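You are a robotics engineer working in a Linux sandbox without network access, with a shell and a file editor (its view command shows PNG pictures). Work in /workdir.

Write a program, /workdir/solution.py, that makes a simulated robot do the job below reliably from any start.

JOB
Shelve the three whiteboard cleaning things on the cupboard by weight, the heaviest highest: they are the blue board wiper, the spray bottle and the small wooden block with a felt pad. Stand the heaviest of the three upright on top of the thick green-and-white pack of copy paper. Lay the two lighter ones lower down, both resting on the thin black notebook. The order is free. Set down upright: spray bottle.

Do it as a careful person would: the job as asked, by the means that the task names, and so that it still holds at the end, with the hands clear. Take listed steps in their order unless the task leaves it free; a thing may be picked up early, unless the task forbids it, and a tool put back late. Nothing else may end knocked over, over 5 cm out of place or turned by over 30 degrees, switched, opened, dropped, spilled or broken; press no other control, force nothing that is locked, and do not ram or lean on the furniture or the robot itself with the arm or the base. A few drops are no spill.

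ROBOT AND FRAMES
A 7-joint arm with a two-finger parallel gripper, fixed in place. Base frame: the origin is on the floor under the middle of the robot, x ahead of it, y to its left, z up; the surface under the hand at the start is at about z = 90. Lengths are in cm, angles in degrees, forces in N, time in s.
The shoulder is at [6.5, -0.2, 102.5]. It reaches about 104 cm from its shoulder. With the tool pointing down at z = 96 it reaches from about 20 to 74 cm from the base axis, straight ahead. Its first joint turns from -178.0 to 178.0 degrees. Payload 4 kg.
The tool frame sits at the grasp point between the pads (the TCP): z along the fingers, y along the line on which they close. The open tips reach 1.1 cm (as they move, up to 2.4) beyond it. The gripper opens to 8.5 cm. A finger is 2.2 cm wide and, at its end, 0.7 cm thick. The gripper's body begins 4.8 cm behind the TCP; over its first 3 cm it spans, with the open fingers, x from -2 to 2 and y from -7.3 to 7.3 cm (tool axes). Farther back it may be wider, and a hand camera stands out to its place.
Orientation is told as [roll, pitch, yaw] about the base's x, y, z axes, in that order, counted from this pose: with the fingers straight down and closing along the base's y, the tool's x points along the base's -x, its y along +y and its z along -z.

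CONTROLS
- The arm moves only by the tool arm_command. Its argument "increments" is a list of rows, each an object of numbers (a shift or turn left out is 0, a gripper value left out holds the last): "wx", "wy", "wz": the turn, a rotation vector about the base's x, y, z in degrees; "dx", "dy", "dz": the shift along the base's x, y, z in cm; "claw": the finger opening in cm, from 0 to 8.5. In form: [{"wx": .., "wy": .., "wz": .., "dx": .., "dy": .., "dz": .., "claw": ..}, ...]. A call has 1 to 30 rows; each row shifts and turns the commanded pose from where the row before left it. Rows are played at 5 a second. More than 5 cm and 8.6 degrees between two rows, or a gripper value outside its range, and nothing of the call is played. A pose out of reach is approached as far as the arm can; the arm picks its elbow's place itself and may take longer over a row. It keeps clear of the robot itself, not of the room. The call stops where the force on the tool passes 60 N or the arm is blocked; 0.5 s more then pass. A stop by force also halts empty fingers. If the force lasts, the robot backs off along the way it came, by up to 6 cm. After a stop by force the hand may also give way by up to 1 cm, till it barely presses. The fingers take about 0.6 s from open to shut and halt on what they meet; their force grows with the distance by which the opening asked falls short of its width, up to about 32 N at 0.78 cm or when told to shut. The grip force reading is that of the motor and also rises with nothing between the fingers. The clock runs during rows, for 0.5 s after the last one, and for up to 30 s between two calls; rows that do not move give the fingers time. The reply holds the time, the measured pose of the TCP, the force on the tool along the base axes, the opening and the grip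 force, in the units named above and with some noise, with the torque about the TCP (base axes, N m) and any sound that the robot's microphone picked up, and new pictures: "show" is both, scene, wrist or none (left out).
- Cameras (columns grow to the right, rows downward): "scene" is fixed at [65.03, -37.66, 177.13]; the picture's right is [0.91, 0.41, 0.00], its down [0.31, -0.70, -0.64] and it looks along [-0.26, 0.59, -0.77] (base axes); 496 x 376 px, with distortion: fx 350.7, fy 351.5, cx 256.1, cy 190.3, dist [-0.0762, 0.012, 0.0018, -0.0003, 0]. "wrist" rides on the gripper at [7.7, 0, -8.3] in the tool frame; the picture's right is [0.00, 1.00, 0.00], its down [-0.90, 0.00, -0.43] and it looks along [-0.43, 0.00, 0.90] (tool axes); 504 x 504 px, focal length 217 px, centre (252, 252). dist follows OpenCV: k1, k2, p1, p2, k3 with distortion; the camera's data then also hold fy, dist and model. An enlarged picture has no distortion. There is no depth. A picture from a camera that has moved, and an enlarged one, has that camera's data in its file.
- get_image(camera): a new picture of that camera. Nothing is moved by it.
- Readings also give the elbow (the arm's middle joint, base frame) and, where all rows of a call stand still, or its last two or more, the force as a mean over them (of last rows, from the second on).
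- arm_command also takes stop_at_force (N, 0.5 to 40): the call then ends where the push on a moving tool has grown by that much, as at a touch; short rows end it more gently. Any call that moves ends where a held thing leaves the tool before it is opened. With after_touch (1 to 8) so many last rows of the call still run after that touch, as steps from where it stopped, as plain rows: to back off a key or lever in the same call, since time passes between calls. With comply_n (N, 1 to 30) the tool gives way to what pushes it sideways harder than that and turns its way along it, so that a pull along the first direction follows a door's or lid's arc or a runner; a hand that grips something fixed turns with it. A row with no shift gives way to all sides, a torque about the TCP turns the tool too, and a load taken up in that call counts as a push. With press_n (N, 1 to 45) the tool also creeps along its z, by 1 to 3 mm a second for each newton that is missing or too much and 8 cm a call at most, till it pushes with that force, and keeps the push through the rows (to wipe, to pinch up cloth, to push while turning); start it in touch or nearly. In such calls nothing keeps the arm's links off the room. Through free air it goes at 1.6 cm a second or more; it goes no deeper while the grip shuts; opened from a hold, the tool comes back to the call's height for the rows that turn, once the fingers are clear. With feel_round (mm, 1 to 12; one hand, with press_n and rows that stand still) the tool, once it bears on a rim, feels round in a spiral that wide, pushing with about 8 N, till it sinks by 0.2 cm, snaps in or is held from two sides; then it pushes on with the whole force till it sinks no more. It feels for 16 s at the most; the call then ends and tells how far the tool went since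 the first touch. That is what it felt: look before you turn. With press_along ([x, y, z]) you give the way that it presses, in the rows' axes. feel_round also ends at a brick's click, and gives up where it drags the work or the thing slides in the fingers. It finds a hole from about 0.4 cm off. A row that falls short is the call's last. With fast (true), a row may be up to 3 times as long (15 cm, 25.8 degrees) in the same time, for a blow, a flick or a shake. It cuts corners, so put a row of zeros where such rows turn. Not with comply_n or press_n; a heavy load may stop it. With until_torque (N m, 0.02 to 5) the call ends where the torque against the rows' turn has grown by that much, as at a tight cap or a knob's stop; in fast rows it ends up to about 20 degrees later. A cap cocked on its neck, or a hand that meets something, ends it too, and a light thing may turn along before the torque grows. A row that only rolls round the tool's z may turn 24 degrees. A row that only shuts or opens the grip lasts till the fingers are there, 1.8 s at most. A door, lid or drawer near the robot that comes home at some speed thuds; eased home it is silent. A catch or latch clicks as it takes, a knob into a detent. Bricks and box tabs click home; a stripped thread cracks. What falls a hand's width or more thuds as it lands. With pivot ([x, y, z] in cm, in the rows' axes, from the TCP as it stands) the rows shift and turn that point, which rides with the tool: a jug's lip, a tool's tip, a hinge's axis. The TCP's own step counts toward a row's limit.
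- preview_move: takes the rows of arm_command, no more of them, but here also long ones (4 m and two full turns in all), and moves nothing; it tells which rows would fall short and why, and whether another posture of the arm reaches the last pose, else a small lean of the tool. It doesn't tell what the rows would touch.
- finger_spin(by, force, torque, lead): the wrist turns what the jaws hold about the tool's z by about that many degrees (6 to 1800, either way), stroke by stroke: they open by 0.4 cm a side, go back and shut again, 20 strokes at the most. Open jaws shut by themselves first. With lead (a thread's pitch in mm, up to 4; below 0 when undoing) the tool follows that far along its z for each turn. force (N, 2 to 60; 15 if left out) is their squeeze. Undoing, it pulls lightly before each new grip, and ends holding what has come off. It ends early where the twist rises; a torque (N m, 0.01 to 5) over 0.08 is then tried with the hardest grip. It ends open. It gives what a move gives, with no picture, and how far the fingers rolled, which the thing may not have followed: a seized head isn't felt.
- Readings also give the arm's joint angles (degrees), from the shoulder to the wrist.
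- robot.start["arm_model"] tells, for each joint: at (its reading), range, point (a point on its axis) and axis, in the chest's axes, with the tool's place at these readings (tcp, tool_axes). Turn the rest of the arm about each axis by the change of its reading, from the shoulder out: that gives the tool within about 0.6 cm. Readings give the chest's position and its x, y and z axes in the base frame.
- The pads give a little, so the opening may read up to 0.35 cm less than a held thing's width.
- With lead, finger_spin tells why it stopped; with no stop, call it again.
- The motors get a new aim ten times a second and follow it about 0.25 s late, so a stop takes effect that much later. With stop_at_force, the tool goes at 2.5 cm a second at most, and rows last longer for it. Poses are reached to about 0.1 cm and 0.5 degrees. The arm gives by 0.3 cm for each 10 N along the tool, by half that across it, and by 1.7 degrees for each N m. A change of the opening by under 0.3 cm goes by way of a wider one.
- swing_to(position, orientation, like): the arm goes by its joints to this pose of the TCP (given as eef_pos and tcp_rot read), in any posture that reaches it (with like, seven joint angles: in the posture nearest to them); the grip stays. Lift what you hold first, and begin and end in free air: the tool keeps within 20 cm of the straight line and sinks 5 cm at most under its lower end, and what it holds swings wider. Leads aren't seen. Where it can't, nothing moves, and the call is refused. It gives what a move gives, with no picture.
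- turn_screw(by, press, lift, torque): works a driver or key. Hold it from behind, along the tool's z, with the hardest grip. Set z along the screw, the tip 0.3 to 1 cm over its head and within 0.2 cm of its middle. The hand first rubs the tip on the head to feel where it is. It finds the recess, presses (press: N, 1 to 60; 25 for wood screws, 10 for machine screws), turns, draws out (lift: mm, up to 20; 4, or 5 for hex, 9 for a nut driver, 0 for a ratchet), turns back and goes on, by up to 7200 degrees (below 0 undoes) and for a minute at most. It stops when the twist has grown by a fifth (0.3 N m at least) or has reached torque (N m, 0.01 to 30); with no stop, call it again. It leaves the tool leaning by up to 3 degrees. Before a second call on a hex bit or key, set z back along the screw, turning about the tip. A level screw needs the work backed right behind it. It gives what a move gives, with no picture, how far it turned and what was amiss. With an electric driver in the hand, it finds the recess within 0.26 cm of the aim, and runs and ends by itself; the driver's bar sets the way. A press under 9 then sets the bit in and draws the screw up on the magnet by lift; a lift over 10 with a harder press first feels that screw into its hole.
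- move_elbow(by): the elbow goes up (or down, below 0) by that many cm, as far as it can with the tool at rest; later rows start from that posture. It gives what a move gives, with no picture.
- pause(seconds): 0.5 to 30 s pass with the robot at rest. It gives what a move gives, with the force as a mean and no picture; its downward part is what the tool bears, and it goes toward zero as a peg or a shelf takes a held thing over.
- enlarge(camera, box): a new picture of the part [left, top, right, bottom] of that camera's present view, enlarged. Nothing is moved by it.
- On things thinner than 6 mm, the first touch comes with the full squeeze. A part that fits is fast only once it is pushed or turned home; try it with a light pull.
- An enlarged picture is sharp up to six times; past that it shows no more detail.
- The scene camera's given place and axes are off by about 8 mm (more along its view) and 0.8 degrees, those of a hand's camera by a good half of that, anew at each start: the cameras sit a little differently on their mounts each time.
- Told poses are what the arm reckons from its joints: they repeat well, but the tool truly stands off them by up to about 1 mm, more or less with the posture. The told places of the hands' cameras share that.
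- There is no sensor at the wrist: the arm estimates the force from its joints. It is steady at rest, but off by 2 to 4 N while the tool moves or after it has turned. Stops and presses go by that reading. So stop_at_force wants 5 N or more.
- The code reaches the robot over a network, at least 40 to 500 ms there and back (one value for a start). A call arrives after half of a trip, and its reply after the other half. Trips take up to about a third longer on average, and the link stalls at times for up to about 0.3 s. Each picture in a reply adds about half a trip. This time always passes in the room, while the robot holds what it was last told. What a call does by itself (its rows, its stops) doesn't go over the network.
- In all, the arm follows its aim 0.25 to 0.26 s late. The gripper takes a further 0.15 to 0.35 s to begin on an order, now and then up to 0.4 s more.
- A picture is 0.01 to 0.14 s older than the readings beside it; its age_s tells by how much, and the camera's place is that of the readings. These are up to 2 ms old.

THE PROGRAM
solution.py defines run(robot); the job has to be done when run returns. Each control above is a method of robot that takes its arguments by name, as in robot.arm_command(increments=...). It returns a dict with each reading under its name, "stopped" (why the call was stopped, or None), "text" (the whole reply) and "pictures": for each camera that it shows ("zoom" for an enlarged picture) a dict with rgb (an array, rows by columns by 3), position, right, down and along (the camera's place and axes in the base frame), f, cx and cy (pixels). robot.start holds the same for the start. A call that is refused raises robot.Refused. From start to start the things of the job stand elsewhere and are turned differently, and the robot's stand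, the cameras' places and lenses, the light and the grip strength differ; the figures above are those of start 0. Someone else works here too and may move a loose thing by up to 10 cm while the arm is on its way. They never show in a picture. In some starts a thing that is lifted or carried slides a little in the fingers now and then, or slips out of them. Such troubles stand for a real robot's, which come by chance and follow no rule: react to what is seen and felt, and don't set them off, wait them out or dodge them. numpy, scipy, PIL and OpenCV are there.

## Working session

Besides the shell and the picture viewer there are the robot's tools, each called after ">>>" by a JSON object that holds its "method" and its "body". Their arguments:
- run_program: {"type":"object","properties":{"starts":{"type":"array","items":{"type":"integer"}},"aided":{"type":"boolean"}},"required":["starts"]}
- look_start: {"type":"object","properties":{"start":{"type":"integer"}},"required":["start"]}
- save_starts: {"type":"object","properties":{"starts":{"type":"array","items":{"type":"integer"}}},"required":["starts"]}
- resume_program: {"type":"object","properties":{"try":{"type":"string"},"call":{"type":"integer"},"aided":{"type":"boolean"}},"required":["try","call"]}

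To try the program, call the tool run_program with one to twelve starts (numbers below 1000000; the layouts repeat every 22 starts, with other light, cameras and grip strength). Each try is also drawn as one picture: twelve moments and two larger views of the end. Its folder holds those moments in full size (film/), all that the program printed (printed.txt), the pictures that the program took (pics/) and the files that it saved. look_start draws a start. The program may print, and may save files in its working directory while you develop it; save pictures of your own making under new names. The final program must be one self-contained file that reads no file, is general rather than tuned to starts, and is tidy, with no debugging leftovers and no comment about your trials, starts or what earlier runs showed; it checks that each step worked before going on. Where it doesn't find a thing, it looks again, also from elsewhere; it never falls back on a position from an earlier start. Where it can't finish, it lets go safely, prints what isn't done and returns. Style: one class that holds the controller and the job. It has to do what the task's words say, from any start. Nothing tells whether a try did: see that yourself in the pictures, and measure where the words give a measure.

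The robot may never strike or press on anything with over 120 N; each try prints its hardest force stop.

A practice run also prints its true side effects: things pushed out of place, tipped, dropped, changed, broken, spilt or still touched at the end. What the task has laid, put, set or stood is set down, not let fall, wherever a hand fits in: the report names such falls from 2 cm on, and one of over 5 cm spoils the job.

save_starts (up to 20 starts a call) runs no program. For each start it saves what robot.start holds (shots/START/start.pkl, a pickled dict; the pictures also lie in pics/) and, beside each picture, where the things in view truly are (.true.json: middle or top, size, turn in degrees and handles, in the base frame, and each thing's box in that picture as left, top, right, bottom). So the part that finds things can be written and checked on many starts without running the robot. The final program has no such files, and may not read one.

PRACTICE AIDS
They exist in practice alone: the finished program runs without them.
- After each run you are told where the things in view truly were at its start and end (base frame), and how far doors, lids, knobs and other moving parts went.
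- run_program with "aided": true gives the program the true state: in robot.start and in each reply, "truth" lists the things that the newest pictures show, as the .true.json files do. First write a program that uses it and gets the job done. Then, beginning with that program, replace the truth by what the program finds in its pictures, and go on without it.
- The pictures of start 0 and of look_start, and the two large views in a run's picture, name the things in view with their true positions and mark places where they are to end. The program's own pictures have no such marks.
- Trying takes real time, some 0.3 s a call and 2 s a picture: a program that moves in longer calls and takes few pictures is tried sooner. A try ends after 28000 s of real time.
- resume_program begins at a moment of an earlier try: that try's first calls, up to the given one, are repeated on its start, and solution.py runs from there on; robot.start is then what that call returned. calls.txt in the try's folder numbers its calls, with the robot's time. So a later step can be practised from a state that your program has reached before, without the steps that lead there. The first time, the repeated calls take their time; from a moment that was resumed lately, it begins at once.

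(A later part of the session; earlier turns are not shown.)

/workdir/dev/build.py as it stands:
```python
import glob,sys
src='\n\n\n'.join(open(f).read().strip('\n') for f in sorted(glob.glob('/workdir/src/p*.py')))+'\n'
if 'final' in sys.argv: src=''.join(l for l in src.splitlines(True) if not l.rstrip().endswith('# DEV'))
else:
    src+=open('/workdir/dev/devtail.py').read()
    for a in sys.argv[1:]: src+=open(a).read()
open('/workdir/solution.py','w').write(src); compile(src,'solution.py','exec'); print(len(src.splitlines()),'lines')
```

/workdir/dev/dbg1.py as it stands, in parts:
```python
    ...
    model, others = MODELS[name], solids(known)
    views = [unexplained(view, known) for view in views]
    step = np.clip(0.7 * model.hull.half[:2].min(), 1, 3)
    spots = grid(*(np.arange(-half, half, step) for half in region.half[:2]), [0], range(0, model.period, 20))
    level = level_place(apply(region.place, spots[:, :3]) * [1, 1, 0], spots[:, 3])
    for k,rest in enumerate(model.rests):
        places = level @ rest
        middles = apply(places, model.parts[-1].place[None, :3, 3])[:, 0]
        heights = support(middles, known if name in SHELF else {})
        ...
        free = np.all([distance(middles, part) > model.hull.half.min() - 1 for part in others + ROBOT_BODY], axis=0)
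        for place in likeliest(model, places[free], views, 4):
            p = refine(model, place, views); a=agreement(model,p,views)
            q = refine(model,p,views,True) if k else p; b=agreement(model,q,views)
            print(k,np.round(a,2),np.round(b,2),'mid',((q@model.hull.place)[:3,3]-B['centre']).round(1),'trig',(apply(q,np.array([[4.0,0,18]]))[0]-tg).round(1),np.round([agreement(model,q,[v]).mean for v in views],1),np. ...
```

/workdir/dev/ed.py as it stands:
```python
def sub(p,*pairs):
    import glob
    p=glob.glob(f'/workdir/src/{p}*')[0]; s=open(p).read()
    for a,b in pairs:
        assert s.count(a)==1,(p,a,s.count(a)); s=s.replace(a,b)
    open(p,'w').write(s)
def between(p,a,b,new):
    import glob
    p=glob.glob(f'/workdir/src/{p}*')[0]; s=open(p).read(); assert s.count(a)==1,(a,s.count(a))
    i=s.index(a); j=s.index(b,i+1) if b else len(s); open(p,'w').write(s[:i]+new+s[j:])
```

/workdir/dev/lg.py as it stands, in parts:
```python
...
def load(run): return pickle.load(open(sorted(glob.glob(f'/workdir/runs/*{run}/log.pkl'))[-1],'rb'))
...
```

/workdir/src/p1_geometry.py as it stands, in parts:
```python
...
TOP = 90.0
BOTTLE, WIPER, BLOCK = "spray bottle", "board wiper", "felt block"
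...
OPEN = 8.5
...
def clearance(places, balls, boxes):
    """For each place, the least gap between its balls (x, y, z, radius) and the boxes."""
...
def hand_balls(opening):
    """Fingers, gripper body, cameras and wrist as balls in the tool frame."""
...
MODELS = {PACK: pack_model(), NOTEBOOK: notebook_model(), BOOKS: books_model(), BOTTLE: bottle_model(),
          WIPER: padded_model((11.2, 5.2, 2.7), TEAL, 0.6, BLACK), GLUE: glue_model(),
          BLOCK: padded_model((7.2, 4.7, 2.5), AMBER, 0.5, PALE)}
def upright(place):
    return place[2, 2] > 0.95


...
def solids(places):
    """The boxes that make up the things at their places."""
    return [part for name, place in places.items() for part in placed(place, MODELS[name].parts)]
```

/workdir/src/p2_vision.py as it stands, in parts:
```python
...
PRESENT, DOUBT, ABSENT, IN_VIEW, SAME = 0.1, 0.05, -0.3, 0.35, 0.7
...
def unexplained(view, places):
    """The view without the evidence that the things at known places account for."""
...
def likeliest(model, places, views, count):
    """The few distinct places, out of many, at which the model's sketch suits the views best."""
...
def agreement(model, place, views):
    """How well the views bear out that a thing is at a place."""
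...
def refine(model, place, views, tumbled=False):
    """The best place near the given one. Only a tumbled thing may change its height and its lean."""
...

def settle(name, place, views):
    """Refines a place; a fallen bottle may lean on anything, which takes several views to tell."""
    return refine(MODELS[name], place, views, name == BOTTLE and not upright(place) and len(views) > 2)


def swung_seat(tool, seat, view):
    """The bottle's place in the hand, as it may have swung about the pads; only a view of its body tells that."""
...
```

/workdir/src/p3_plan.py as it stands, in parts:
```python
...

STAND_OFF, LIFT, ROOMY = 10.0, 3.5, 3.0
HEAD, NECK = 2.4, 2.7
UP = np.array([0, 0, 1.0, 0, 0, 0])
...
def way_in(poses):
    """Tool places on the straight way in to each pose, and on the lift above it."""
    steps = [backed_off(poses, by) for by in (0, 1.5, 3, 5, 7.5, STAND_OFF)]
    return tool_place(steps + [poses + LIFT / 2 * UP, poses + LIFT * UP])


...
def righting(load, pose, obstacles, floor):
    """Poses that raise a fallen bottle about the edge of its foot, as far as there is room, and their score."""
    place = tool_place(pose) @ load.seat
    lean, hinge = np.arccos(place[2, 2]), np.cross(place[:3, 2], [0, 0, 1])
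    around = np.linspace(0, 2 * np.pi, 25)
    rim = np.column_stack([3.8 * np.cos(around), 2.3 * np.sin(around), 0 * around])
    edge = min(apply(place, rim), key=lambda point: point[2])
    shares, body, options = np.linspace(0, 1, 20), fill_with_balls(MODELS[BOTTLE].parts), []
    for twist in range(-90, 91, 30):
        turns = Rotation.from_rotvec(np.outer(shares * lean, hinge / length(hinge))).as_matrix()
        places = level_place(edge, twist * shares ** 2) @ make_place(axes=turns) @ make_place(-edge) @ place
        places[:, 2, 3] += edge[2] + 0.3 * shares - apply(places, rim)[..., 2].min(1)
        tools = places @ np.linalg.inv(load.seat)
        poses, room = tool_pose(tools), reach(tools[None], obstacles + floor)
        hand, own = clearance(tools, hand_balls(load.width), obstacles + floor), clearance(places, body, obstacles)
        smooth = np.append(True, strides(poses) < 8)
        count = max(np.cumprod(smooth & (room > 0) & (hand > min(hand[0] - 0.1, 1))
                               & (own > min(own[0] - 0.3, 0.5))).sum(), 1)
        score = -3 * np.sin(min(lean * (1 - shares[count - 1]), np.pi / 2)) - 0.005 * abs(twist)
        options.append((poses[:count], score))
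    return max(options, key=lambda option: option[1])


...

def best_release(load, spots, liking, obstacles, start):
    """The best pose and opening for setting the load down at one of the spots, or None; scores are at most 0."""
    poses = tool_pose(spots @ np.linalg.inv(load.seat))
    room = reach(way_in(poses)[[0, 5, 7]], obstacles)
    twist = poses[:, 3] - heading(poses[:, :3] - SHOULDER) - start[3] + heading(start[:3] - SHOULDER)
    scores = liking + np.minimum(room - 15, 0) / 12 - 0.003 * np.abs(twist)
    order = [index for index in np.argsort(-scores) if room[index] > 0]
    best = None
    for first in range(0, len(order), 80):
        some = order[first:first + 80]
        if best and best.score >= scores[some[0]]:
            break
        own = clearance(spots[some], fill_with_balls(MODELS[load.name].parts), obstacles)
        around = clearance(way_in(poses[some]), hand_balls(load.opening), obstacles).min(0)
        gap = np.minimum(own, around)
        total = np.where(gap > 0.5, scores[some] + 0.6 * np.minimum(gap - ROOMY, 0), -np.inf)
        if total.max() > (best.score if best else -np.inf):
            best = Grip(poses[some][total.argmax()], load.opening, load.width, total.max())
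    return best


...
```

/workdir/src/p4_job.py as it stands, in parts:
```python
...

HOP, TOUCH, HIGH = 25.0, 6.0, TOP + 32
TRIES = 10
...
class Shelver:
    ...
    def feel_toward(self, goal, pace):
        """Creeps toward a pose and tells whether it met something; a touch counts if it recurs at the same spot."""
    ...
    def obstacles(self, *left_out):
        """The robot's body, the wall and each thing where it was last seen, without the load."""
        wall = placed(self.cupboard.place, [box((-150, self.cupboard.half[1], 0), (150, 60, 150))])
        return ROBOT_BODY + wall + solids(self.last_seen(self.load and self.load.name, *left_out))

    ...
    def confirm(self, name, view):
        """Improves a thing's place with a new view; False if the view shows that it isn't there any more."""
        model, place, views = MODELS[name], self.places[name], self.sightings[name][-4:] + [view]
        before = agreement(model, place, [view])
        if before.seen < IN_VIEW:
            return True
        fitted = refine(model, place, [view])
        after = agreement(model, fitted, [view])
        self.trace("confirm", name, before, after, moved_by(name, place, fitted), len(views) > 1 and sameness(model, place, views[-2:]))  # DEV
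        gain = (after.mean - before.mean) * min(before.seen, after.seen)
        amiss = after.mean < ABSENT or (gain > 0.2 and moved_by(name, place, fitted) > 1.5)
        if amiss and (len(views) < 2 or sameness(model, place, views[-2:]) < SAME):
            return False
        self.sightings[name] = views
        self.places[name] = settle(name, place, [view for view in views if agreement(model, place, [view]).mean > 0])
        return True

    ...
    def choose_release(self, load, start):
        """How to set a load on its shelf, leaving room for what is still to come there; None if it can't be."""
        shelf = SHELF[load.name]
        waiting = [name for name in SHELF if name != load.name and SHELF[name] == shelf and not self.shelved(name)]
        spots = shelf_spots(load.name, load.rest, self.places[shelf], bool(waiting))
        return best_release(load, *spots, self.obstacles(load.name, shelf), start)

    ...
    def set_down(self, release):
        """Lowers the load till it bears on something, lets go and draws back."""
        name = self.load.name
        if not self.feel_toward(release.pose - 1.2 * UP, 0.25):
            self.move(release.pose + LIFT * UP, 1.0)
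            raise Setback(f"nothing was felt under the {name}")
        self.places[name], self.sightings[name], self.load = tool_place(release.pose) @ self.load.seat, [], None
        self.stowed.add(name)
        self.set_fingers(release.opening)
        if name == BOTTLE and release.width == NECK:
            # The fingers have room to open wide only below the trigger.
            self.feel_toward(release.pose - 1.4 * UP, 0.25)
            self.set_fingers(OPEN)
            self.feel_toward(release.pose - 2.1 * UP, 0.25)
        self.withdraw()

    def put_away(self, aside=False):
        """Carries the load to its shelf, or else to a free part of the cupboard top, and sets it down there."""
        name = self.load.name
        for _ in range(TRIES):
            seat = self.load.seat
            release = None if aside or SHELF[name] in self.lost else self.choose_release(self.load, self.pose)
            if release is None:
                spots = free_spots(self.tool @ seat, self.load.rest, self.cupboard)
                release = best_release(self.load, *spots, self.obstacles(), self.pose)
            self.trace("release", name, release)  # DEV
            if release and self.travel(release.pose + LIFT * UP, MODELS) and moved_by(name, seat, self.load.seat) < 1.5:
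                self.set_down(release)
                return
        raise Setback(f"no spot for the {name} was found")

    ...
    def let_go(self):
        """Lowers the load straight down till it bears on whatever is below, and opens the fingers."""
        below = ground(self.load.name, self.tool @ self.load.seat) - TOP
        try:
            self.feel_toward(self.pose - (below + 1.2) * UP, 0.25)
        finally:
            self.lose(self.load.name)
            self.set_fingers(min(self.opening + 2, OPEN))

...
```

```bash
cd /workdir/dev; cat > e1.py <<'E'
from ed import *
sub('p2',
('''def settle(name, place, views):
    """Refines a place; a fallen bottle may lean on anything, which takes several views to tell."""
    return refine(MODELS[name], place, views, name == BOTTLE and not upright(place) and len(views) > 2)


''',''),
('''        for place in likeliest(model, places[free], views, 4):
            place = refine(model, place, views)
            fits.append((agreement(model, place, views), place))
    _, place = max(fits, key=lambda pair: pair[0].total * (1.15 if upright(pair[1]) else 1))
    place = settle(name, place, views)
    fit = agreement(model, place, views)
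    return place if fit.mean > PRESENT and fit.seen > IN_VIEW else None
''','''        place = max((refine(model, place, views) for place in likeliest(model, places[free], views, 4)), key=merit)
        if name == BOTTLE and not upright(place) and len(views) > 2 and merit(place) > 0:
            # A fallen bottle may lean on anything, which takes several views to tell.
            place = refine(model, place, views, tumbled=True)
        fits.append(place)
    best = max(fits, key=merit)
    return best if merit(best) > 0 else None
'''),
('''    views = [unexplained(view, known) for view in views]
''','''    views = [unexplained(view, known) for view in views]

    def merit(place):
        fit = agreement(model, place, views)
        return fit.total * (1.15 if upright(place) else 1) if fit.mean > PRESENT and fit.seen > IN_VIEW else -1

'''))
sub('p4',('self.places[name] = settle(name, place, [view for view in views if agreement(model, place, [view]).mean > 0])',
'self.places[name] = refine(model, place, [view for view in views if agreement(model, place, [view]).mean > 0])'))
E
python3 e1.py; python3 build.py; time python3 lfind.py
```

```text
1404 lines
1 012_start12 90 5 NONE
0 012_start12 36 4 mid [ 0.   0.2 -0.3] trig [ 0.1  0.1 -0. ] tilt 92/90 [0.9 0.7 0.7 0.9] 12s
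2 012_start12 112 5 NONE
3 012_start12 120 5 NONE
4 012_start12 127 5 NONE
5 012_start12 135 5 NONE
6 012_start13 36 4 mid [-0.1  0.1 -0.4] trig [-0.   0.1  0. ] tilt 94/95 [0.8 0.9 0.8 0.8] 10s
7 012_start3 60 5 NONE
8 012_start8 34 4 mid [ 0.1 -0.5 -0.4] trig [ 0.1 -0.5 -0.1] tilt 94/97 [0.8 0.8 0.8 0.7] 11s
10 014_start59 35 4 mid [ 0.2 -0.2 -0.3] trig [ 0.2 -0.2 -0.2] tilt 95/95 [0.8 0.7 0.8 0.8] 10s
9 014_start47 64 5 mid [-0.2 -0.3 -0. ] trig [-0.  -0.2  0. ] tilt 93/95 [0.5 0.8 0.8 0.7 0.8] 15s
11 015_start33 39 5 mid [-0.3 -0.4  0.2] trig [-0.4 -0.3  0.3] tilt 92/90 [0.7 0.7 0.7 0.7 0.8] 12s
12 015_start59 37 5 mid [ 0.4  0.1 -0.8] trig [ 0.1  0.1 -0.4] tilt 81/85 [0.8 0.8 0.9 0.8 0.8] 14s
13 016_start1 35 4 mid [ 0.2 -0.1 -0.3] trig [ 0.1 -0.2 -0.1] tilt 92/95 [0.8 0.8 0.7 0.8] 9s
14 016_start1 81 5 mid [ 0.3 -0.1 -0.3] trig [ 0.1 -0.1 -0.1] tilt 92/95 [0.7 0.9 0.9 0.8 0.9] 13s
15 016_start1 111 5 mid [ 0.2  0.1 -0.2] trig [ 0.1  0.  -0.4] tilt 95/95 [0.9 0.9 0.8 0.8 0.9] 17s
16 016_start12 37 4 mid [ 0.1 -0.2 -0.1] trig [ 0.1 -0.2 -0.1] tilt 94/95 [0.8 0.7 0.7 0.8] 10s
17 016_start13 37 4 mid [-0.1  0.1 -0.4] trig [-0.1  0.1 -0. ] tilt 93/95 [0.8 0.9 0.7 0.8] 11s
18 016_start14 37 5 mid [ 0.1  0.1 -0.1] trig [ 0.1  0.1 -0.1] tilt 96/95 [0.8 0.7 0.7 0.7 0.7] 15s
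19 016_start16 37 5 mid [ 0.3  0.  -0.5] trig [ 0.1 -0.1 -0.3] tilt 91/95 [-0.8  0.8  0.8  0.8  0.8] 12s
20 016_start2 37 4 mid [ 0.1 -0.1 -0. ] trig [ 0.1 -0.1 -0. ] tilt 92/95 [0.9 0.8 0.8 0.8] 12s
21 016_start8 35 4 mid [ 0.2 -0.6 -0.3] trig [ 0.1 -0.5  0. ] tilt 95/98 [0.8 0.8 0.8 0.7] 10s
22 016_start9 40 5 mid [-0.1 -0.   0.3] trig [-0.2  0.1  0.7] tilt 86/90 [0.8 0.8 0.8 0.8 0.8] 15s
23 018_start21 40 5 mid [ 0.  -0.3 -0.1] trig [ 0.  -0.4  0. ] tilt 92/95 [0.8 0.8 0.8 0.8 0.8] 13s
24 018_start21 74 5 mid [-0.  -0.3 -0.2] trig [ 0.1 -0.3 -0. ] tilt 94/95 [0.9 0.8 0.8 0.8 0.8] 13s
25 018_start21 152 5 mid [-0.  -0.3  0.1] trig [-0.2 -0.3  0.2] tilt 91/95 [0.9 0.8 0.7 0.8 0.8] 12s
26 018_start23 35 4 mid [-0.   0.1 -0. ] trig [-0.   0.2 -0.1] tilt 71/72 [0.8 0.8 0.8 0.7] 13s
27 018_start23 114 5 mid [-0.   0.1 -0.2] trig [ 0.   0.1 -0.1] tilt 80/80 [0.7 0.8 0.9 0.7 0.8] 14s
29 018_start30 35 4 mid [-0.   0.  -0.1] trig [-0. -0.  0.] tilt 92/95 [0.9 0.8 0.8 0.9] 11s
28 018_start24 39 5 mid [-0.   0.1  0.1] trig [0.  0.1 0.1] tilt 77/79 [0.9 0.8 0.8 0.8 0.8] 15s
30 018_start30 61 5 mid [-0.   0.1 -0. ] trig [-0.  -0.1  0.3] tilt 93/95 [0.9 0.9 0.9 0.8 0.8] 14s
31 018_start34 35 4 mid [-0.3 -0.2  0.1] trig [-0.3 -0.2  0.3] tilt 95/95 [0.8 0.7 0.7 0.8] 13s
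32 018_start35 41 5 mid [ 0.1 -0.1 -0.5] trig [ 0.  -0.   0.1] tilt 93/95 [0.7 0.7 0.7 0.7 0.7] 11s
33 018_start38 40 5 mid [-0.  -0.3  0.2] trig [-0.1 -0.3  0.3] tilt 86/89 [0.7 0.8 0.8 0.8 0.8] 17s
34 018_start38 65 5 mid [ 0.1 -0.1 -0.3] trig [-0.  -0.2  0. ] tilt 87/89 [0.9 0.8 0.8 0.8 0.8] 13s
35 018_start38 150 5 mid [ 0.  -0.1 -0.2] trig [-0.  -0.2 -0.1] tilt 88/89 [0.9 0.8 0.8 0.8 0.7] 13s
36 018_start38 183 5 mid [ 0.1 -0.  -0.3] trig [ 0.  -0.1 -0.2] tilt 89/91 [0.9 0.8 0.8 0.8 0.8] 15s
37 018_start38 218 5 mid [ 0.  -0.1 -0.2] trig [-0.1 -0.1 -0.2] tilt 89/91 [0.9 0.8 0.8 0.8 0.7] 13s
38 018_start40 42 5 mid [ 0.2 -0.3 -0.1] trig [ 0.1 -0.4 -0. ] tilt 92/95 [0.8 0.7 0.8 0.7 0.8] 12s
39 018_start9 37 5 mid [-0.2 -0.  -0.2] trig [-0.2 -0.  -0.4] tilt 95/95 [0.  0.7 0.8 0.8 0.7] 14s
real	4m29.918s
user	8m42.013s
sys	0m5.214s
```

```bash
cd /workdir/dev; cat ../runs/018_start34/printed.txt; python3 lg.py 018_start34 34 200 | grep -v get_i | cut -c1-170
```

```text
Setback: TIPPED toward 180
Setback: the arm fell short of its aim
Setback: stopped in row 4: the arm was blocked (hand on something outside); the commanded pose is now the measured one
34 arm_c 10  t76 [ 27.7  42.7 128.   63.   -0.3  23.8] w 8.51 fz -0.1 
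   find spray bottle (array([52.1 , 26.54, 93.18]), np.float64(-0.1), array([-8.48, -7.84, -0.32]))
   grip spray bottle [62.9 35.8 93.5 41.  24.9 20. ] [8.5 2.7 1.3]
36 arm_c 2 claw t87 [ 27.8  42.7 128.   62.9  -0.3  23.8] w 8.51 fz -0.5 
37 arm_c 10  t90 [ 45.4  36.6 115.   51.8  12.4  22.1] w 8.51 fz -1.0 
39 arm_c 10  t95 [ 62.9  30.5 102.   41.2  24.7  20. ] w 8.51 fz -0.1 
41 arm_c 5 G t99 [ 62.6  32.2 100.2  40.5  22.4  19.5] w 8.51 fz -1.5 
43 arm_c 5 G t102 [62.8 33.3 98.1 40.  23.8 19.2] w 8.51 fz 0.3 
45 arm_c 5 G t106 [62.9 34.5 96.1 39.4 24.8 18.9] w 8.51 fz 1.0 
47 arm_c 6 G t110 [62.9 35.8 94.  38.5 24.1 17.8] w 8.51 fz -0.5 
49 arm_c 2 claw t114 [62.9 35.8 94.  38.6 24.1 17.9] w 3.08 fz -0.2 
50 arm_c 3  t115 [62.7 35.7 95.2 41.2 24.1 23.8] w 2.88 fz -4.1 
51 arm_c 3  t116 [62.5 35.5 96.5 43.5 24.1 29.3] w 2.84 fz -2.9 
52 arm_c 3  t118 [62.  35.2 97.8 46.4 23.8 34.7] w 2.84 fz -3.7 
53 arm_c 3  t119 [61.6 34.9 99.  49.1 23.5 40.2] w 2.84 fz -2.9 
54 arm_c 3  t120 [ 61.   34.6 100.1  52.   22.8  45.5] w 2.84 fz -3.1 
55 arm_c 3  t122 [ 60.3  34.2 101.2  54.9  22.1  51.2] w 2.84 fz -2.4 
56 arm_c 3  t123 [ 59.6  33.8 102.2  57.9  21.2  56.4] w 2.84 fz -2.3 
57 arm_c 3  t124 [ 58.8  33.2 103.2  61.   20.   61.8] w 2.84 fz -3.1 
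58 arm_c 3  t126 [ 57.9  32.7 103.9  64.   18.7  67. ] w 2.84 fz -3.7 
59 arm_c 3  t127 [ 57.1  32.  104.7  67.3  17.4  72.2] w 2.84 fz -4.7 
60 arm_c 3  t129 [ 56.3  31.3 105.3  70.7  15.9  77.3] w 2.84 fz -4.8 
61 arm_c 3  t130 [ 55.4  30.5 105.8  73.8  13.8  82.4] w 2.84 fz -5.6 
62 arm_c 3  t131 [ 54.6  29.6 106.3  76.9  12.4  87. ] w 2.84 fz -5.4 
63 arm_c 3  t133 [ 53.7  28.7 106.6  80.   10.4  92.1] w 2.84 fz -5.9 
64 arm_c 3  t134 [ 53.1  27.7 106.8  83.4   8.4  96.4] w 2.84 fz -6.2 
65 arm_c 7  t136 [ 53.   27.7 110.2  83.4   8.2  96.6] w 2.84 fz -6.2 
   release spray bottle [ 70.9   9.2 109.3  67.   -0.  115.3] [ 4.5  2.7 -2.1]
67 arm_c 19  t142 [ 64.5  15.5 113.9  61.7   4.3 106.1] w 2.84 fz -5.1 
69 arm_c 10  t146 [ 70.8   9.4 112.8  66.7   0.1 115.2] w 2.84 fz -4.1 
71 arm_c 19 G t150 [ 70.8   9.3 109.4  66.7  -0.3 115.5] w 2.84 fz -3.4 stopped in row 17: the force on the tool changed by as much 
72 arm_c 6 G t152 [ 70.8   9.3 109.4  66.7  -0.2 115.5] w 2.84 fz -2.7 stopped in row 3: the force on the tool changed by as much a
73 arm_c 2 claw t153 [ 70.8   9.3 109.4  66.7   0.3 115.1] w 4.48 fz 1.0 
74 arm_c 6 G t155 [ 70.7   9.2 108.5  67.3  -0.2 115.2] w 4.48 fz 0.0 
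75 arm_c 2 claw t156 [ 70.6   9.2 108.6  67.4  -0.3 115.6] w 8.48 fz -0.2 
76 arm_c 3 G t158 [ 70.5   9.2 108.6  67.5  -0.9 115.7] w 8.48 fz 0.5 
77 arm_c 11  t159 [ 70.2   9.2 108.6  67.9  -1.2 115.5] w 8.48 fz -0.1 stopped in row 4: the arm was blocked (hand on something out
78 arm_c 17  t164 [ 56.   10.  116.   35.5   2.1  70. ] w 8.48 fz -0.7 
80 arm_c 16  t168 [ 44.2  14.7 125.   20.7   0.1   8.3] w 8.48 fz -1.7 
82 arm_c 2  t170 [ 44.2  14.7 125.   20.8   0.1   8.3] w 8.48 fz -1.4 
83 swing   t178 [ 47.1  15.8 126.   20.8  -0.1  14.9] w 8.48 fz -1.2 
84 arm_c 9  t181 [ 33.4  30.6 125.   48.4   0.2   8.1] w 8.48 fz -1.6 
86 arm_c 8  t185 [ 15.9  39.8 125.   76.1   0.1   8.2] w 8.48 fz -1.3 
   find spray bottle (array([72.69, 13.72, 95.2 ]), np.float64(1.0), array([-0.08,  0.05, -1.7 ]))
   end
```

```bash
cd /workdir/dev; cat ../runs/018_start23/printed.txt; python3 lg.py 018_start23 34 200 | grep -v get_i | cut -c1-150 | awk '!/arm_c 3  t/ || NR%4==0'; cat ../runs/018_start40/printed.txt; python3 lg.py 018_start40 40 200 | grep -v get_i | cut -c1-150 | awk '!/arm_c 3  t/ || NR%4==0'
```

```text
Setback: TIPPED toward 285
Setback: the way to the spray bottle is not clear
Setback: the fingers did not close on the spray bottle as expected
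Setback: the arm fell short of its aim
Setback: the arm fell short of its aim
Setback: no grip on the spray bottle was found
Setback: no grip on the spray bottle was found
Setback: no grip on the spray bottle was found
Setback: no grip on the spray bottle was found
Setback: no grip on the spray bottle was found
Setback: no grip on the spray bottle was found
Not done: the spray bottle is not known to be on the pack of copy paper.
34 arm_c 9  t77 [ 21.4  45.4 127.9  71.2   0.   23.9] w 8.51 fz 0.3 
   find spray bottle (array([46.63, 44.06, 92.46]), np.float64(0.2), array([  -9.76,    5.21, -171.88]))
   grip spray bottle [ 59.6  37.9  96.4 -27.2  -6.5  21.6] [ 8.5  2.7 -0.1]
36 arm_c 2 claw t89 [ 21.4  45.4 128.   71.1   0.1  24. ] w 8.51 fz 0.0 
37 arm_c 11  t92 [ 39.1  43.  116.7  22.   -3.   22.9] w 8.51 fz 0.2 
39 arm_c 11  t97 [ 56.7  40.6 105.6 -26.9  -6.1  21.7] w 8.51 fz 2.1 
   grip spray bottle [ 58.8  37.7  98.6 -27.7  -0.2  31.9] [ 3.8  2.7 -0.3]
43 arm_c 2 claw t104 [ 56.2  41.  107.4 -27.2  -6.1  21.7] w 3.84 fz 0.0 
44 arm_c 4  t106 [ 54.1  40.2 107.1 -27.7   0.   31.8] w 3.84 fz 0.1 
46 arm_c 4 G t110 [ 54.4  39.7 105.6 -26.5   2.   37. ] w 3.81 fz 0.9 
48 arm_c 5 G t113 [ 55.7  39.3 103.9 -26.5   0.9  38.2] w 3.81 fz 0.7 
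50 arm_c 5 G t117 [ 57.   38.5 102.1 -26.5   1.8  39.3] w 3.84 fz -1.2 
52 arm_c 5 G t121 [ 57.9  37.8 100.6 -25.4   7.9  45.1] w 3.84 fz -0.8 
54 arm_c 2 claw t125 [ 57.9  37.8 100.6 -25.4   7.9  45. ] w 0.0 fz -1.4 
55 arm_c 2 claw t127 [ 57.9  37.8 100.5 -25.4   7.8  45. ] w 3.81 fz -1.3 
56 arm_c 11  t130 [ 51.2  40.  107.6 -25.7   8.   45.1] w 3.81 fz 0.6 
58 arm_c 11  t133 [ 46.3  30.2 116.3   2.2   3.9  26.5] w 3.81 fz 1.1 
60 arm_c 11  t137 [ 41.4  20.4 125.   30.    0.3   8.2] w 3.81 fz 0.2 
62 arm_c 2 claw t140 [ 41.5  20.4 125.   30.    0.2   8.2] w 8.51 fz 0.6 
63 arm_c 9  t142 [ 27.   35.1 125.   58.7   0.    8. ] w 8.51 fz -0.6 
65 arm_c 5  t145 [ 15.8  39.6 125.   76.    0.2   8.4] w 8.51 fz 0.2 
   find spray bottle (array([47.16, 44.11, 91.37]), np.float64(0.4), array([-9.25,  5.16, -2.06]))
   grip spray bottle [ 59.   37.   98.4 -21.2  18.6   3.7] [ 8.5  2.7 -0.4]
67 arm_c 2 claw t159 [ 15.8  39.6 125.   75.9   0.2   8.5] w 8.51 fz 0.2 
68 arm_c 13  t162 [ 36.5  36.9 116.4  27.5   9.4   5.9] w 8.51 fz 0.1 
70 arm_c 13  t168 [ 57.2  34.1 107.9 -21.   18.7   3.9] w 8.51 fz -0.1 
72 arm_c 6 G t172 [ 58.4  34.8 105.4 -21.4  17.7  -0.3] w 8.51 fz 0.7 
74 arm_c 5 G t175 [ 58.6  35.5 103.3 -22.6  16.8  -0.5] w 8.51 fz 0.1 
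76 arm_c 5 G t178 [ 58.8  35.7 101.4 -22.8  18.4   0.2] w 8.51 fz 0.1 
78 arm_c 5 G t182 [ 59.1  36.4  99.  -22.8  18.9   0.2] w 8.51 fz -0.8 
80 arm_c 2 claw t185 [ 59.   36.5  99.2 -22.7  19.    0.3] w 2.72 fz 0.0 
81 arm_c 2  t186 [ 58.8  36.6  99.7 -22.   18.2   3.6] w 2.72 fz -3.0 
82 arm_c 2  t188 [ 58.3  37.  100.4 -20.9  17.4   7.2] w 2.72 fz -2.5 
83 arm_c 2  t189 [ 57.9  37.4 101.1 -20.   16.1  10.5] w 2.72 fz -3.5 
84 arm_c 2  t190 [ 57.4  37.7 101.7 -19.   15.3  13.9] w 2.72 fz -1.9 
85 arm_c 2  t191 [ 57.   38.  102.2 -18.3  14.2  17. ] w 2.72 fz -2.7 
86 arm_c 2  t192 [ 56.4  38.5 102.7 -17.2  13.1  20.5] w 2.72 fz -3.4 
87 arm_c 2  t193 [ 55.9  38.8 103.2 -16.7  12.   23.9] w 2.72 fz -3.7 
88 arm_c 2  t194 [ 55.3  39.3 103.8 -16.1  10.6  27.2] w 2.72 fz -0.9 
89 arm_c 2  t195 [ 54.7  39.8 104.2 -15.3   9.4  30.9] w 2.72 fz 0.1 
90 arm_c 2  t196 [ 54.   40.2 104.4 -15.1   8.2  34. ] w 2.72 fz -2.0 
91 arm_c 2  t197 [ 53.5  40.7 104.8 -14.4   6.8  37.2] w 2.72 fz -2.6 
92 arm_c 2  t198 [ 52.8  41.2 105.1 -14.2   5.7  40.4] w 2.72 fz -1.5 
93 arm_c 2  t200 [ 52.2  41.7 105.4 -13.7   4.6  43.8] w 2.72 fz 3.0 
94 arm_c 2  t201 [ 51.6  42.2 105.6 -13.5   3.5  47.1] w 2.72 fz 3.1 
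95 arm_c 2  t202 [ 50.9  42.6 105.8 -13.7   2.1  49.9] w 2.72 fz 3.6 
96 arm_c 2  t203 [ 50.2  43.1 105.9 -13.7   0.9  53.6] w 2.72 fz 5.0 
97 arm_c 2  t204 [ 49.6  43.6 106.  -13.6  -0.4  56.8] w 2.72 fz 6.6 
98 arm_c 2  t205 [ 48.9  44.1 106.1 -13.9  -1.7  60.2] w 2.72 fz 8.7 
99 arm_c 2  t206 [ 48.2  44.7 106.1 -14.1  -3.4  63.5] w 2.72 fz 10.6 
   release spray bottle [ 50.6  48.  103.5   2.8  -4.3  62.8] [ 4.5  2.7 -0.3]
100 arm_c 5  t208 [ 50.5  47.9 106.    3.3  -5.2  62.2] w 2.69 fz -6.3 
101 arm_c 16 G t210 [ 50.6  47.9 106.    3.1  -5.1  62.3] w 2.69 fz -0.6 stopped in row 5: the force on the tool changed by as much a
102 arm_c 15 G t212 [ 50.7  47.9 105.9   3.1  -5.1  62.3] w 2.69 fz 0.9 stopped in row 4: the force on the tool changed by as much a
103 arm_c 2 claw t213 [ 50.5  47.9 106.    3.1  -5.1  62.3] w 4.74 fz 1.1 
104 arm_c 11  t216 [ 41.6  47.8 110.6   3.1  -5.   62.3] w 4.74 fz 1.8 
106 arm_c 13  t220 [ 29.1  45.2 118.3  39.5  -2.6  38.5] w 4.74 fz -0.1 
108 arm_c 13  t224 [ 16.5  42.7 126.   75.9   0.   15. ] w 4.74 fz 1.4 
110 arm_c 2 claw t228 [ 16.6  42.7 126.   76.4   0.   15. ] w 8.51 fz 1.7 
111 arm_c 7  t230 [ 31.8  35.6 126.   54.2   0.1  15. ] w 8.51 fz 0.3 
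113 arm_c 9  t234 [ 45.7  18.5 126.   25.1  -0.2  15. ] w 8.51 fz 0.2 
   find spray bottle (array([48.17, 48.02, 92.35]), np.float64(0.1), array([  -9.61,    5.36, -177.93]))
115 arm_c 3  t250 [ 45.3  18.4 127.8  25.2  -0.1  14.9] w 8.51 fz -1.3 
117 arm_c 4  t252 [ 51.8  13.9 128.   17.1   0.2  23.8] w 8.51 fz 1.1 
119 arm_c 10  t256 [ 39.1  34.5 127.9  46.2  -0.3  23.8] w 8.51 fz -0.1 
121 arm_c 9  t260 [ 21.3  45.5 128.   71.1  -0.4  23.9] w 8.51 fz -0.9 
   find spray bottle (array([47.77, 48.03, 92.72]), np.float64(0.1), array([ -10.  ,    5.37, -175.74]))
124 arm_c 5  t274 [ 15.8  39.7 124.9  76.   -0.1   8.2] w 8.51 fz -0.1 
126 arm_c 5  t277 [ 27.1  35.1 124.9  59.1   0.3   8. ] w 8.51 fz 1.5 
128 arm_c 9  t281 [ 41.4  20.5 124.9  30.3   0.    7.6] w 8.51 fz -0.2 
   find spray bottle (array([47.99, 48.1 , 92.29]), np.float64(0.1), array([  -9.79,    5.44, -176.64]))
130 arm_c 4  t292 [ 41.   20.3 127.9  30.3  -0.1   7.7] w 8.51 fz -0.2 
134 arm_c 9  t298 [ 31.7  35.6 125.9  54.    0.   14.8] w 8.51 fz -0.3 
136 arm_c 7  t301 [ 16.5  42.8 125.9  76.4   0.   14.9] w 8.51 fz -0.5 
   find spray bottle (array([47.78, 47.91, 92.83]), np.float64(0.1), array([  -9.99,    5.24, -175.25]))
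142 arm_c 9  t318 [ 39.3  34.5 128.   46.    0.1  23.7] w 8.51 fz -0.6 
144 arm_c 10  t322 [ 51.8  14.  127.9  17.2   0.1  23.9] w 8.51 fz 0.9 
   find spray bottle (array([48.02, 48.2 , 92.46]), np.float64(0.1), array([  -9.76,    5.54, -177.82]))
147 arm_c 6  t334 [ 41.4  20.5 124.9  30.3  -0.1   7.9] w 8.51 fz 1.1 
149 arm_c 9  t337 [ 27.1  35.2 125.   59.   -0.2   7.9] w 8.51 fz -1.1 
151 arm_c 5  t340 [ 15.7  39.8 124.9  75.9  -0.3   8. ] w 8.51 fz -0.9 
   find spray bottle (array([47.78, 48.2 , 92.44]), np.float64(0.1), array([ -10.  ,    5.54, -176.25]))
153 arm_c 4  t351 [ 15.7  39.4 127.9  75.9  -0.2   8. ] w 8.51 fz -0.9 
155 arm_c 2  t353 [ 16.5  42.8 125.9  76.3   0.   14.8] w 8.51 fz 1.0 
157 arm_c 7  t357 [ 31.8  35.5 125.9  54.    0.1  15. ] w 8.51 fz 0.0 
159 arm_c 9  t360 [ 45.7  18.6 125.9  25.2  -0.2  15. ] w 8.51 fz -0.1 
   find spray bottle (array([47.94, 48.05, 92.41]), np.float64(0.1), array([  -9.83,    5.38, -176.29]))
   end
Setback: TIPPED toward 120
Setback: nothing was felt under the spray bottle
Setback: nothing was felt under the spray bottle
41 arm_c 10  t77 [ 53.8   4.5 128.    5.3   0.2  24.2] w 8.53 fz -0.6 
   find spray bottle (array([60.28, 29.69, 92.71]), np.float64(-0.0), array([ 9.19, -7.03,  0.2 ]))
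   grip spray bottle [ 48.2  38.6  93.1 -36.4   7.1   2.4] [ 3.8  2.7 -0. ]
43 arm_c 2 claw t91 [ 53.8   4.6 128.    5.4   0.2  24.2] w 3.84 fz -0.9 
44 arm_c 9  t93 [ 50.5  21.2 115.4 -15.4   3.5  13.3] w 3.84 fz -2.0 
46 arm_c 9  t97 [ 47.   37.9 102.8 -36.3   7.1   2.6] w 3.84 fz -1.8 
48 arm_c 6 G t101 [ 46.9  38.2 100.  -36.4   9.2   4.7] w 3.84 fz 2.5 
50 arm_c 5 G t104 [ 47.4  38.4  97.5 -36.4   9.2   4.7] w 3.84 fz -1.1 
52 arm_c 6 G t108 [ 47.9  38.7  95.  -37.1   7.4   2.6] w 3.84 fz -0.4 
54 arm_c 4 G t110 [ 48.5  38.4  93.2 -36.5   6.8   3.6] w 3.84 fz -0.1 
56 arm_c 2 claw t114 [ 48.5  38.4  93.2 -36.5   6.9   3.6] w 3.25 fz -0.1 
57 arm_c 2  t114 [ 48.6  38.4  94.5 -37.1   6.7  -1.5] w 3.19 fz -3.5 
58 arm_c 2  t115 [ 48.9  38.3  96.  -37.6   6.5  -6.4] w 3.19 fz -3.8 
59 arm_c 2  t116 [ 49.2  38.2  97.3 -38.6   6.1 -11.1] w 3.16 fz -3.5 
60 arm_c 2  t117 [ 49.7  38.   98.7 -39.7   5.7 -16.2] w 3.16 fz -4.4 
61 arm_c 2  t118 [ 50.3  37.8 100.  -41.1   5.2 -21.3] w 3.16 fz -3.1 
62 arm_c 2  t119 [ 51.   37.5 101.1 -42.2   4.9 -26.1] w 3.13 fz -1.6 
63 arm_c 2  t120 [ 51.8  37.2 102.3 -43.7   4.5 -31.2] w 3.13 fz -3.4 
64 arm_c 2  t121 [ 52.7  36.8 103.3 -45.4   4.1 -36. ] w 3.07 fz -2.6 
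65 arm_c 2  t122 [ 53.6  36.4 104.2 -47.1   3.2 -40.8] w 3.04 fz -2.8 
66 arm_c 2  t123 [ 54.6  35.9 105.1 -49.1   2.6 -46.3] w 2.88 fz -5.0 
67 arm_c 2  t124 [ 55.6  35.3 105.9 -51.4   2.4 -51. ] w 2.88 fz -5.7 
69 arm_c 3  t127 [ 57.7  33.9 107.2 -55.2   1.1 -60.5] w 2.88 fz -6.6 
73 arm_c 3  t131 [ 61.4  30.  108.4 -65.4  -1.4 -80. ] w 2.85 fz -5.4 
76 arm_c 7  t136 [ 62.6  27.5 111.7 -70.8  -2.3 -90.2] w 2.85 fz -6.6 
   release spray bottle [  61.9    6.8  111.3 -111.7   -2.5  -78.2] [ 4.5  2.7 -0.1]
78 arm_c 8  t139 [ 62.4  22.4 116.  -81.3  -2.4 -87. ] w 2.85 fz -6.3 
80 arm_c 17  t144 [  61.9    6.8  114.7 -112.    -2.3  -78.1] w 2.85 fz -7.6 
82 arm_c 19 G t149 [  62.     6.9  110.3 -111.9   -2.2  -78.2] w 2.85 fz -3.0 stopped in row 19: the force on the tool changed by as much 
83 arm_c 2 G t150 [  61.9    6.8  110.3 -111.9   -2.4  -78.3] w 2.85 fz 2.2 
84 arm_c 8  t152 [  62.     6.8  114.8 -112.1   -2.7  -78. ] w 2.85 fz -4.4 
   release spray bottle [  62.8   28.4  106.2 -117.4   -2.5  -76.2] [ 4.5  2.7 -1.2]
85 arm_c 19  t157 [  64.4   23.8  115.1 -115.3   -2.9  -76.7] w 2.85 fz -4.9 
87 arm_c 8  t159 [  62.7   28.4  109.6 -117.4   -2.7  -76.1] w 2.85 fz -5.6 
89 arm_c 19 G t164 [  62.7   28.3  105.1 -117.5   -2.4  -76.1] w 2.85 fz 0.3 
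90 arm_c 8  t166 [  62.7   28.3  109.6 -117.5   -2.6  -76. ] w 2.85 fz -6.5 
91 arm_c 19 G t170 [  62.8   28.4  105.1 -117.4   -2.4  -76.2] w 2.85 fz 0.3 
92 arm_c 2 claw t172 [  62.8   28.4  105.1 -117.4   -2.5  -76.2] w 4.84 fz -0.4 
93 arm_c 11  t175 [  58.4   19.6  107.2 -117.5   -2.4  -76.2] w 4.87 fz 0.9 
95 arm_c 30  t182 [ 50.2  12.3 114.  -47.   -0.8   1.4] w 4.87 fz 3.5 
97 arm_c 15  t186 [ 44.9  12.8 124.9  18.3   0.2   8.2] w 4.87 fz 4.1 
99 arm_c 2 claw t189 [ 44.9  12.7 124.9  18.2   0.2   8.1] w 8.53 fz 4.5 
100 arm_c 9  t191 [ 33.6  30.3 124.9  47.5  -0.2   7.9] w 8.53 fz 3.8 
102 arm_c 9  t195 [ 15.8  39.7 124.9  75.7  -0.1   8.1] w 8.53 fz 3.9 
   find spray bottle (array([62.88, 28.81, 90.  ]), np.float64(1.0), array([-0.15, -0.23,  4.3 ]))
   grip spray bottle [ 62.9  28.8 111.4 -19.7   0.   25. ] [8.4 2.4 5.7]
104 arm_c 2 claw t206 [ 15.9  39.7 125.   75.6  -0.1   8.2] w 8.53 fz 3.8 
105 arm_c 12  t209 [ 37.4  34.9 122.6  27.9   0.2  16.4] w 8.53 fz 3.9 
107 arm_c 12  t213 [ 58.9  30.1 120.4 -19.7  -0.1  25.2] w 8.53 fz 3.5 
109 arm_c 6 G t215 [ 60.   30.1 118.1 -22.9  -0.1  25.1] w 8.53 fz 1.2 
111 arm_c 5 G t218 [ 60.9  29.7 115.9 -23.9   0.   25.2] w 8.53 fz -0.5 
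113 arm_c 6 G t220 [ 62.   29.3 113.6 -24.    0.   25.2] w 8.53 fz -0.6 
115 arm_c 5 G t222 [ 62.9  28.8 111.3 -23.9  -0.1  25.2] w 8.53 fz 1.3 
117 arm_c 2 claw t224 [ 62.9  28.9 111.3 -23.9  -0.1  25.2] w 2.39 fz 1.4 
118 arm_c 7  t226 [ 62.9  28.9 114.7 -23.9  -0.1  25.1] w 2.39 fz -4.7 
   release spray bottle [ 61.6   6.8 116.6 -25.2   0.   25. ] [ 6.4  2.4 -0.1]
120 arm_c 6  t229 [ 61.6  26.4 118.6 -31.5   0.1  25.1] w 2.39 fz -3.8 
122 arm_c 22  t234 [ 61.6   6.7 120.  -25.5   0.   25.1] w 2.39 fz -3.4 
124 arm_c 19 G t239 [ 61.7   6.7 116.6 -25.5   0.1  25.1] w 2.39 fz -3.4 stopped in row 17: the force on the tool changed by as much 
125 arm_c 5 G t240 [ 61.6   6.8 116.6 -25.5   0.   25.2] w 2.39 fz -2.0 stopped in row 4: the force on the tool changed by as much a
126 arm_c 2 claw t241 [ 61.6   6.8 116.6 -25.5   0.   25.2] w 6.35 fz 0.5 
127 arm_c 11  t244 [ 57.8   8.6 125.6 -25.5   0.   25.2] w 6.35 fz -1.0 
129 arm_c 10  t247 [ 48.8  10.1 126.   13.7   0.3  15.1] w 6.35 fz 0.1 
131 arm_c 2 claw t249 [ 48.8  10.1 126.   13.7   0.3  15. ] w 8.53 fz -0.2 
132 arm_c 9  t252 [ 38.3  29.8 126.   42.7   0.   14.8] w 8.53 fz -1.1 
134 arm_c 10  t256 [ 18.7  42.1 125.9  73.4   0.1  14.7] w 8.53 fz -0.5 
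   end
```

```bash
cd /workdir/dev; cat > e2.py <<'E'
from ed import *
sub('p3',
('STAND_OFF, LIFT, ROOMY = 10.0, 3.5, 3.0','STAND_OFF, LIFT, DUCK, ROOMY = 10.0, 3.5, 2.1, 3.0'),
('def best_release(load, spots, liking, obstacles, start):','def best_release(load, spots, liking, obstacles, floor, start):'),
('''        gap = np.minimum(own, around)
''','''        gap = np.minimum(own, around)
        if load.name == BOTTLE:
            gap = np.minimum(gap, clearance(way_in(poses[some] - DUCK * UP), hand_balls(OPEN), floor).min(0))
'''),
('edge[2] + 0.3 * shares','edge[2] + 0.7 * shares'))
sub('p4',
('return best_release(load, *spots, self.obstacles(load.name, shelf), start)',
 '''floor = [self.cupboard] + solids({shelf: self.places[shelf]})
        return best_release(load, *spots, self.obstacles(load.name, shelf), floor, start)'''),
('release = best_release(self.load, *spots, self.obstacles(), self.pose)','release = best_release(self.load, *spots, self.obstacles(), [self.cupboard], self.pose)'),
('self.feel_toward(release.pose - 1.2 * UP, 0.25)','self.feel_toward(release.pose - OVERRUN * UP, 0.25)'),
('(below + 1.2) * UP','(below + OVERRUN) * UP'),
('release.pose - 1.4 * UP','release.pose - 2 / 3 * DUCK * UP'),
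('release.pose - 2.1 * UP','release.pose - DUCK * UP'),
('HOP, TOUCH, HIGH = 25.0, 6.0, TOP + 32','HOP, OVERRUN, HIGH = 25.0, 2.5, TOP + 32\nTOUCH = 6.0'))
E
python3 e2.py; python3 build.py /workdir/dev/x_tip.py; grep -n best_release *.py | head
```

```text
1425 lines
e2.py:4:('def best_release(load, spots, liking, obstacles, start):','def best_release(load, spots, liking, obstacles, floor, start):'),
e2.py:12:('return best_release(load, *spots, self.obstacles(load.name, shelf), start)',
e2.py:14:        return best_release(load, *spots, self.obstacles(load.name, shelf), floor, start)'''),
e2.py:15:('release = best_release(self.load, *spots, self.obstacles(), self.pose)','release = best_release(self.load, *spots, self.obstacles(), [self.cupboard], self.pose)'),
tp.py:12:            r=best_release(load,*spots,ob(n,SHELF[n]),g.pose)
```

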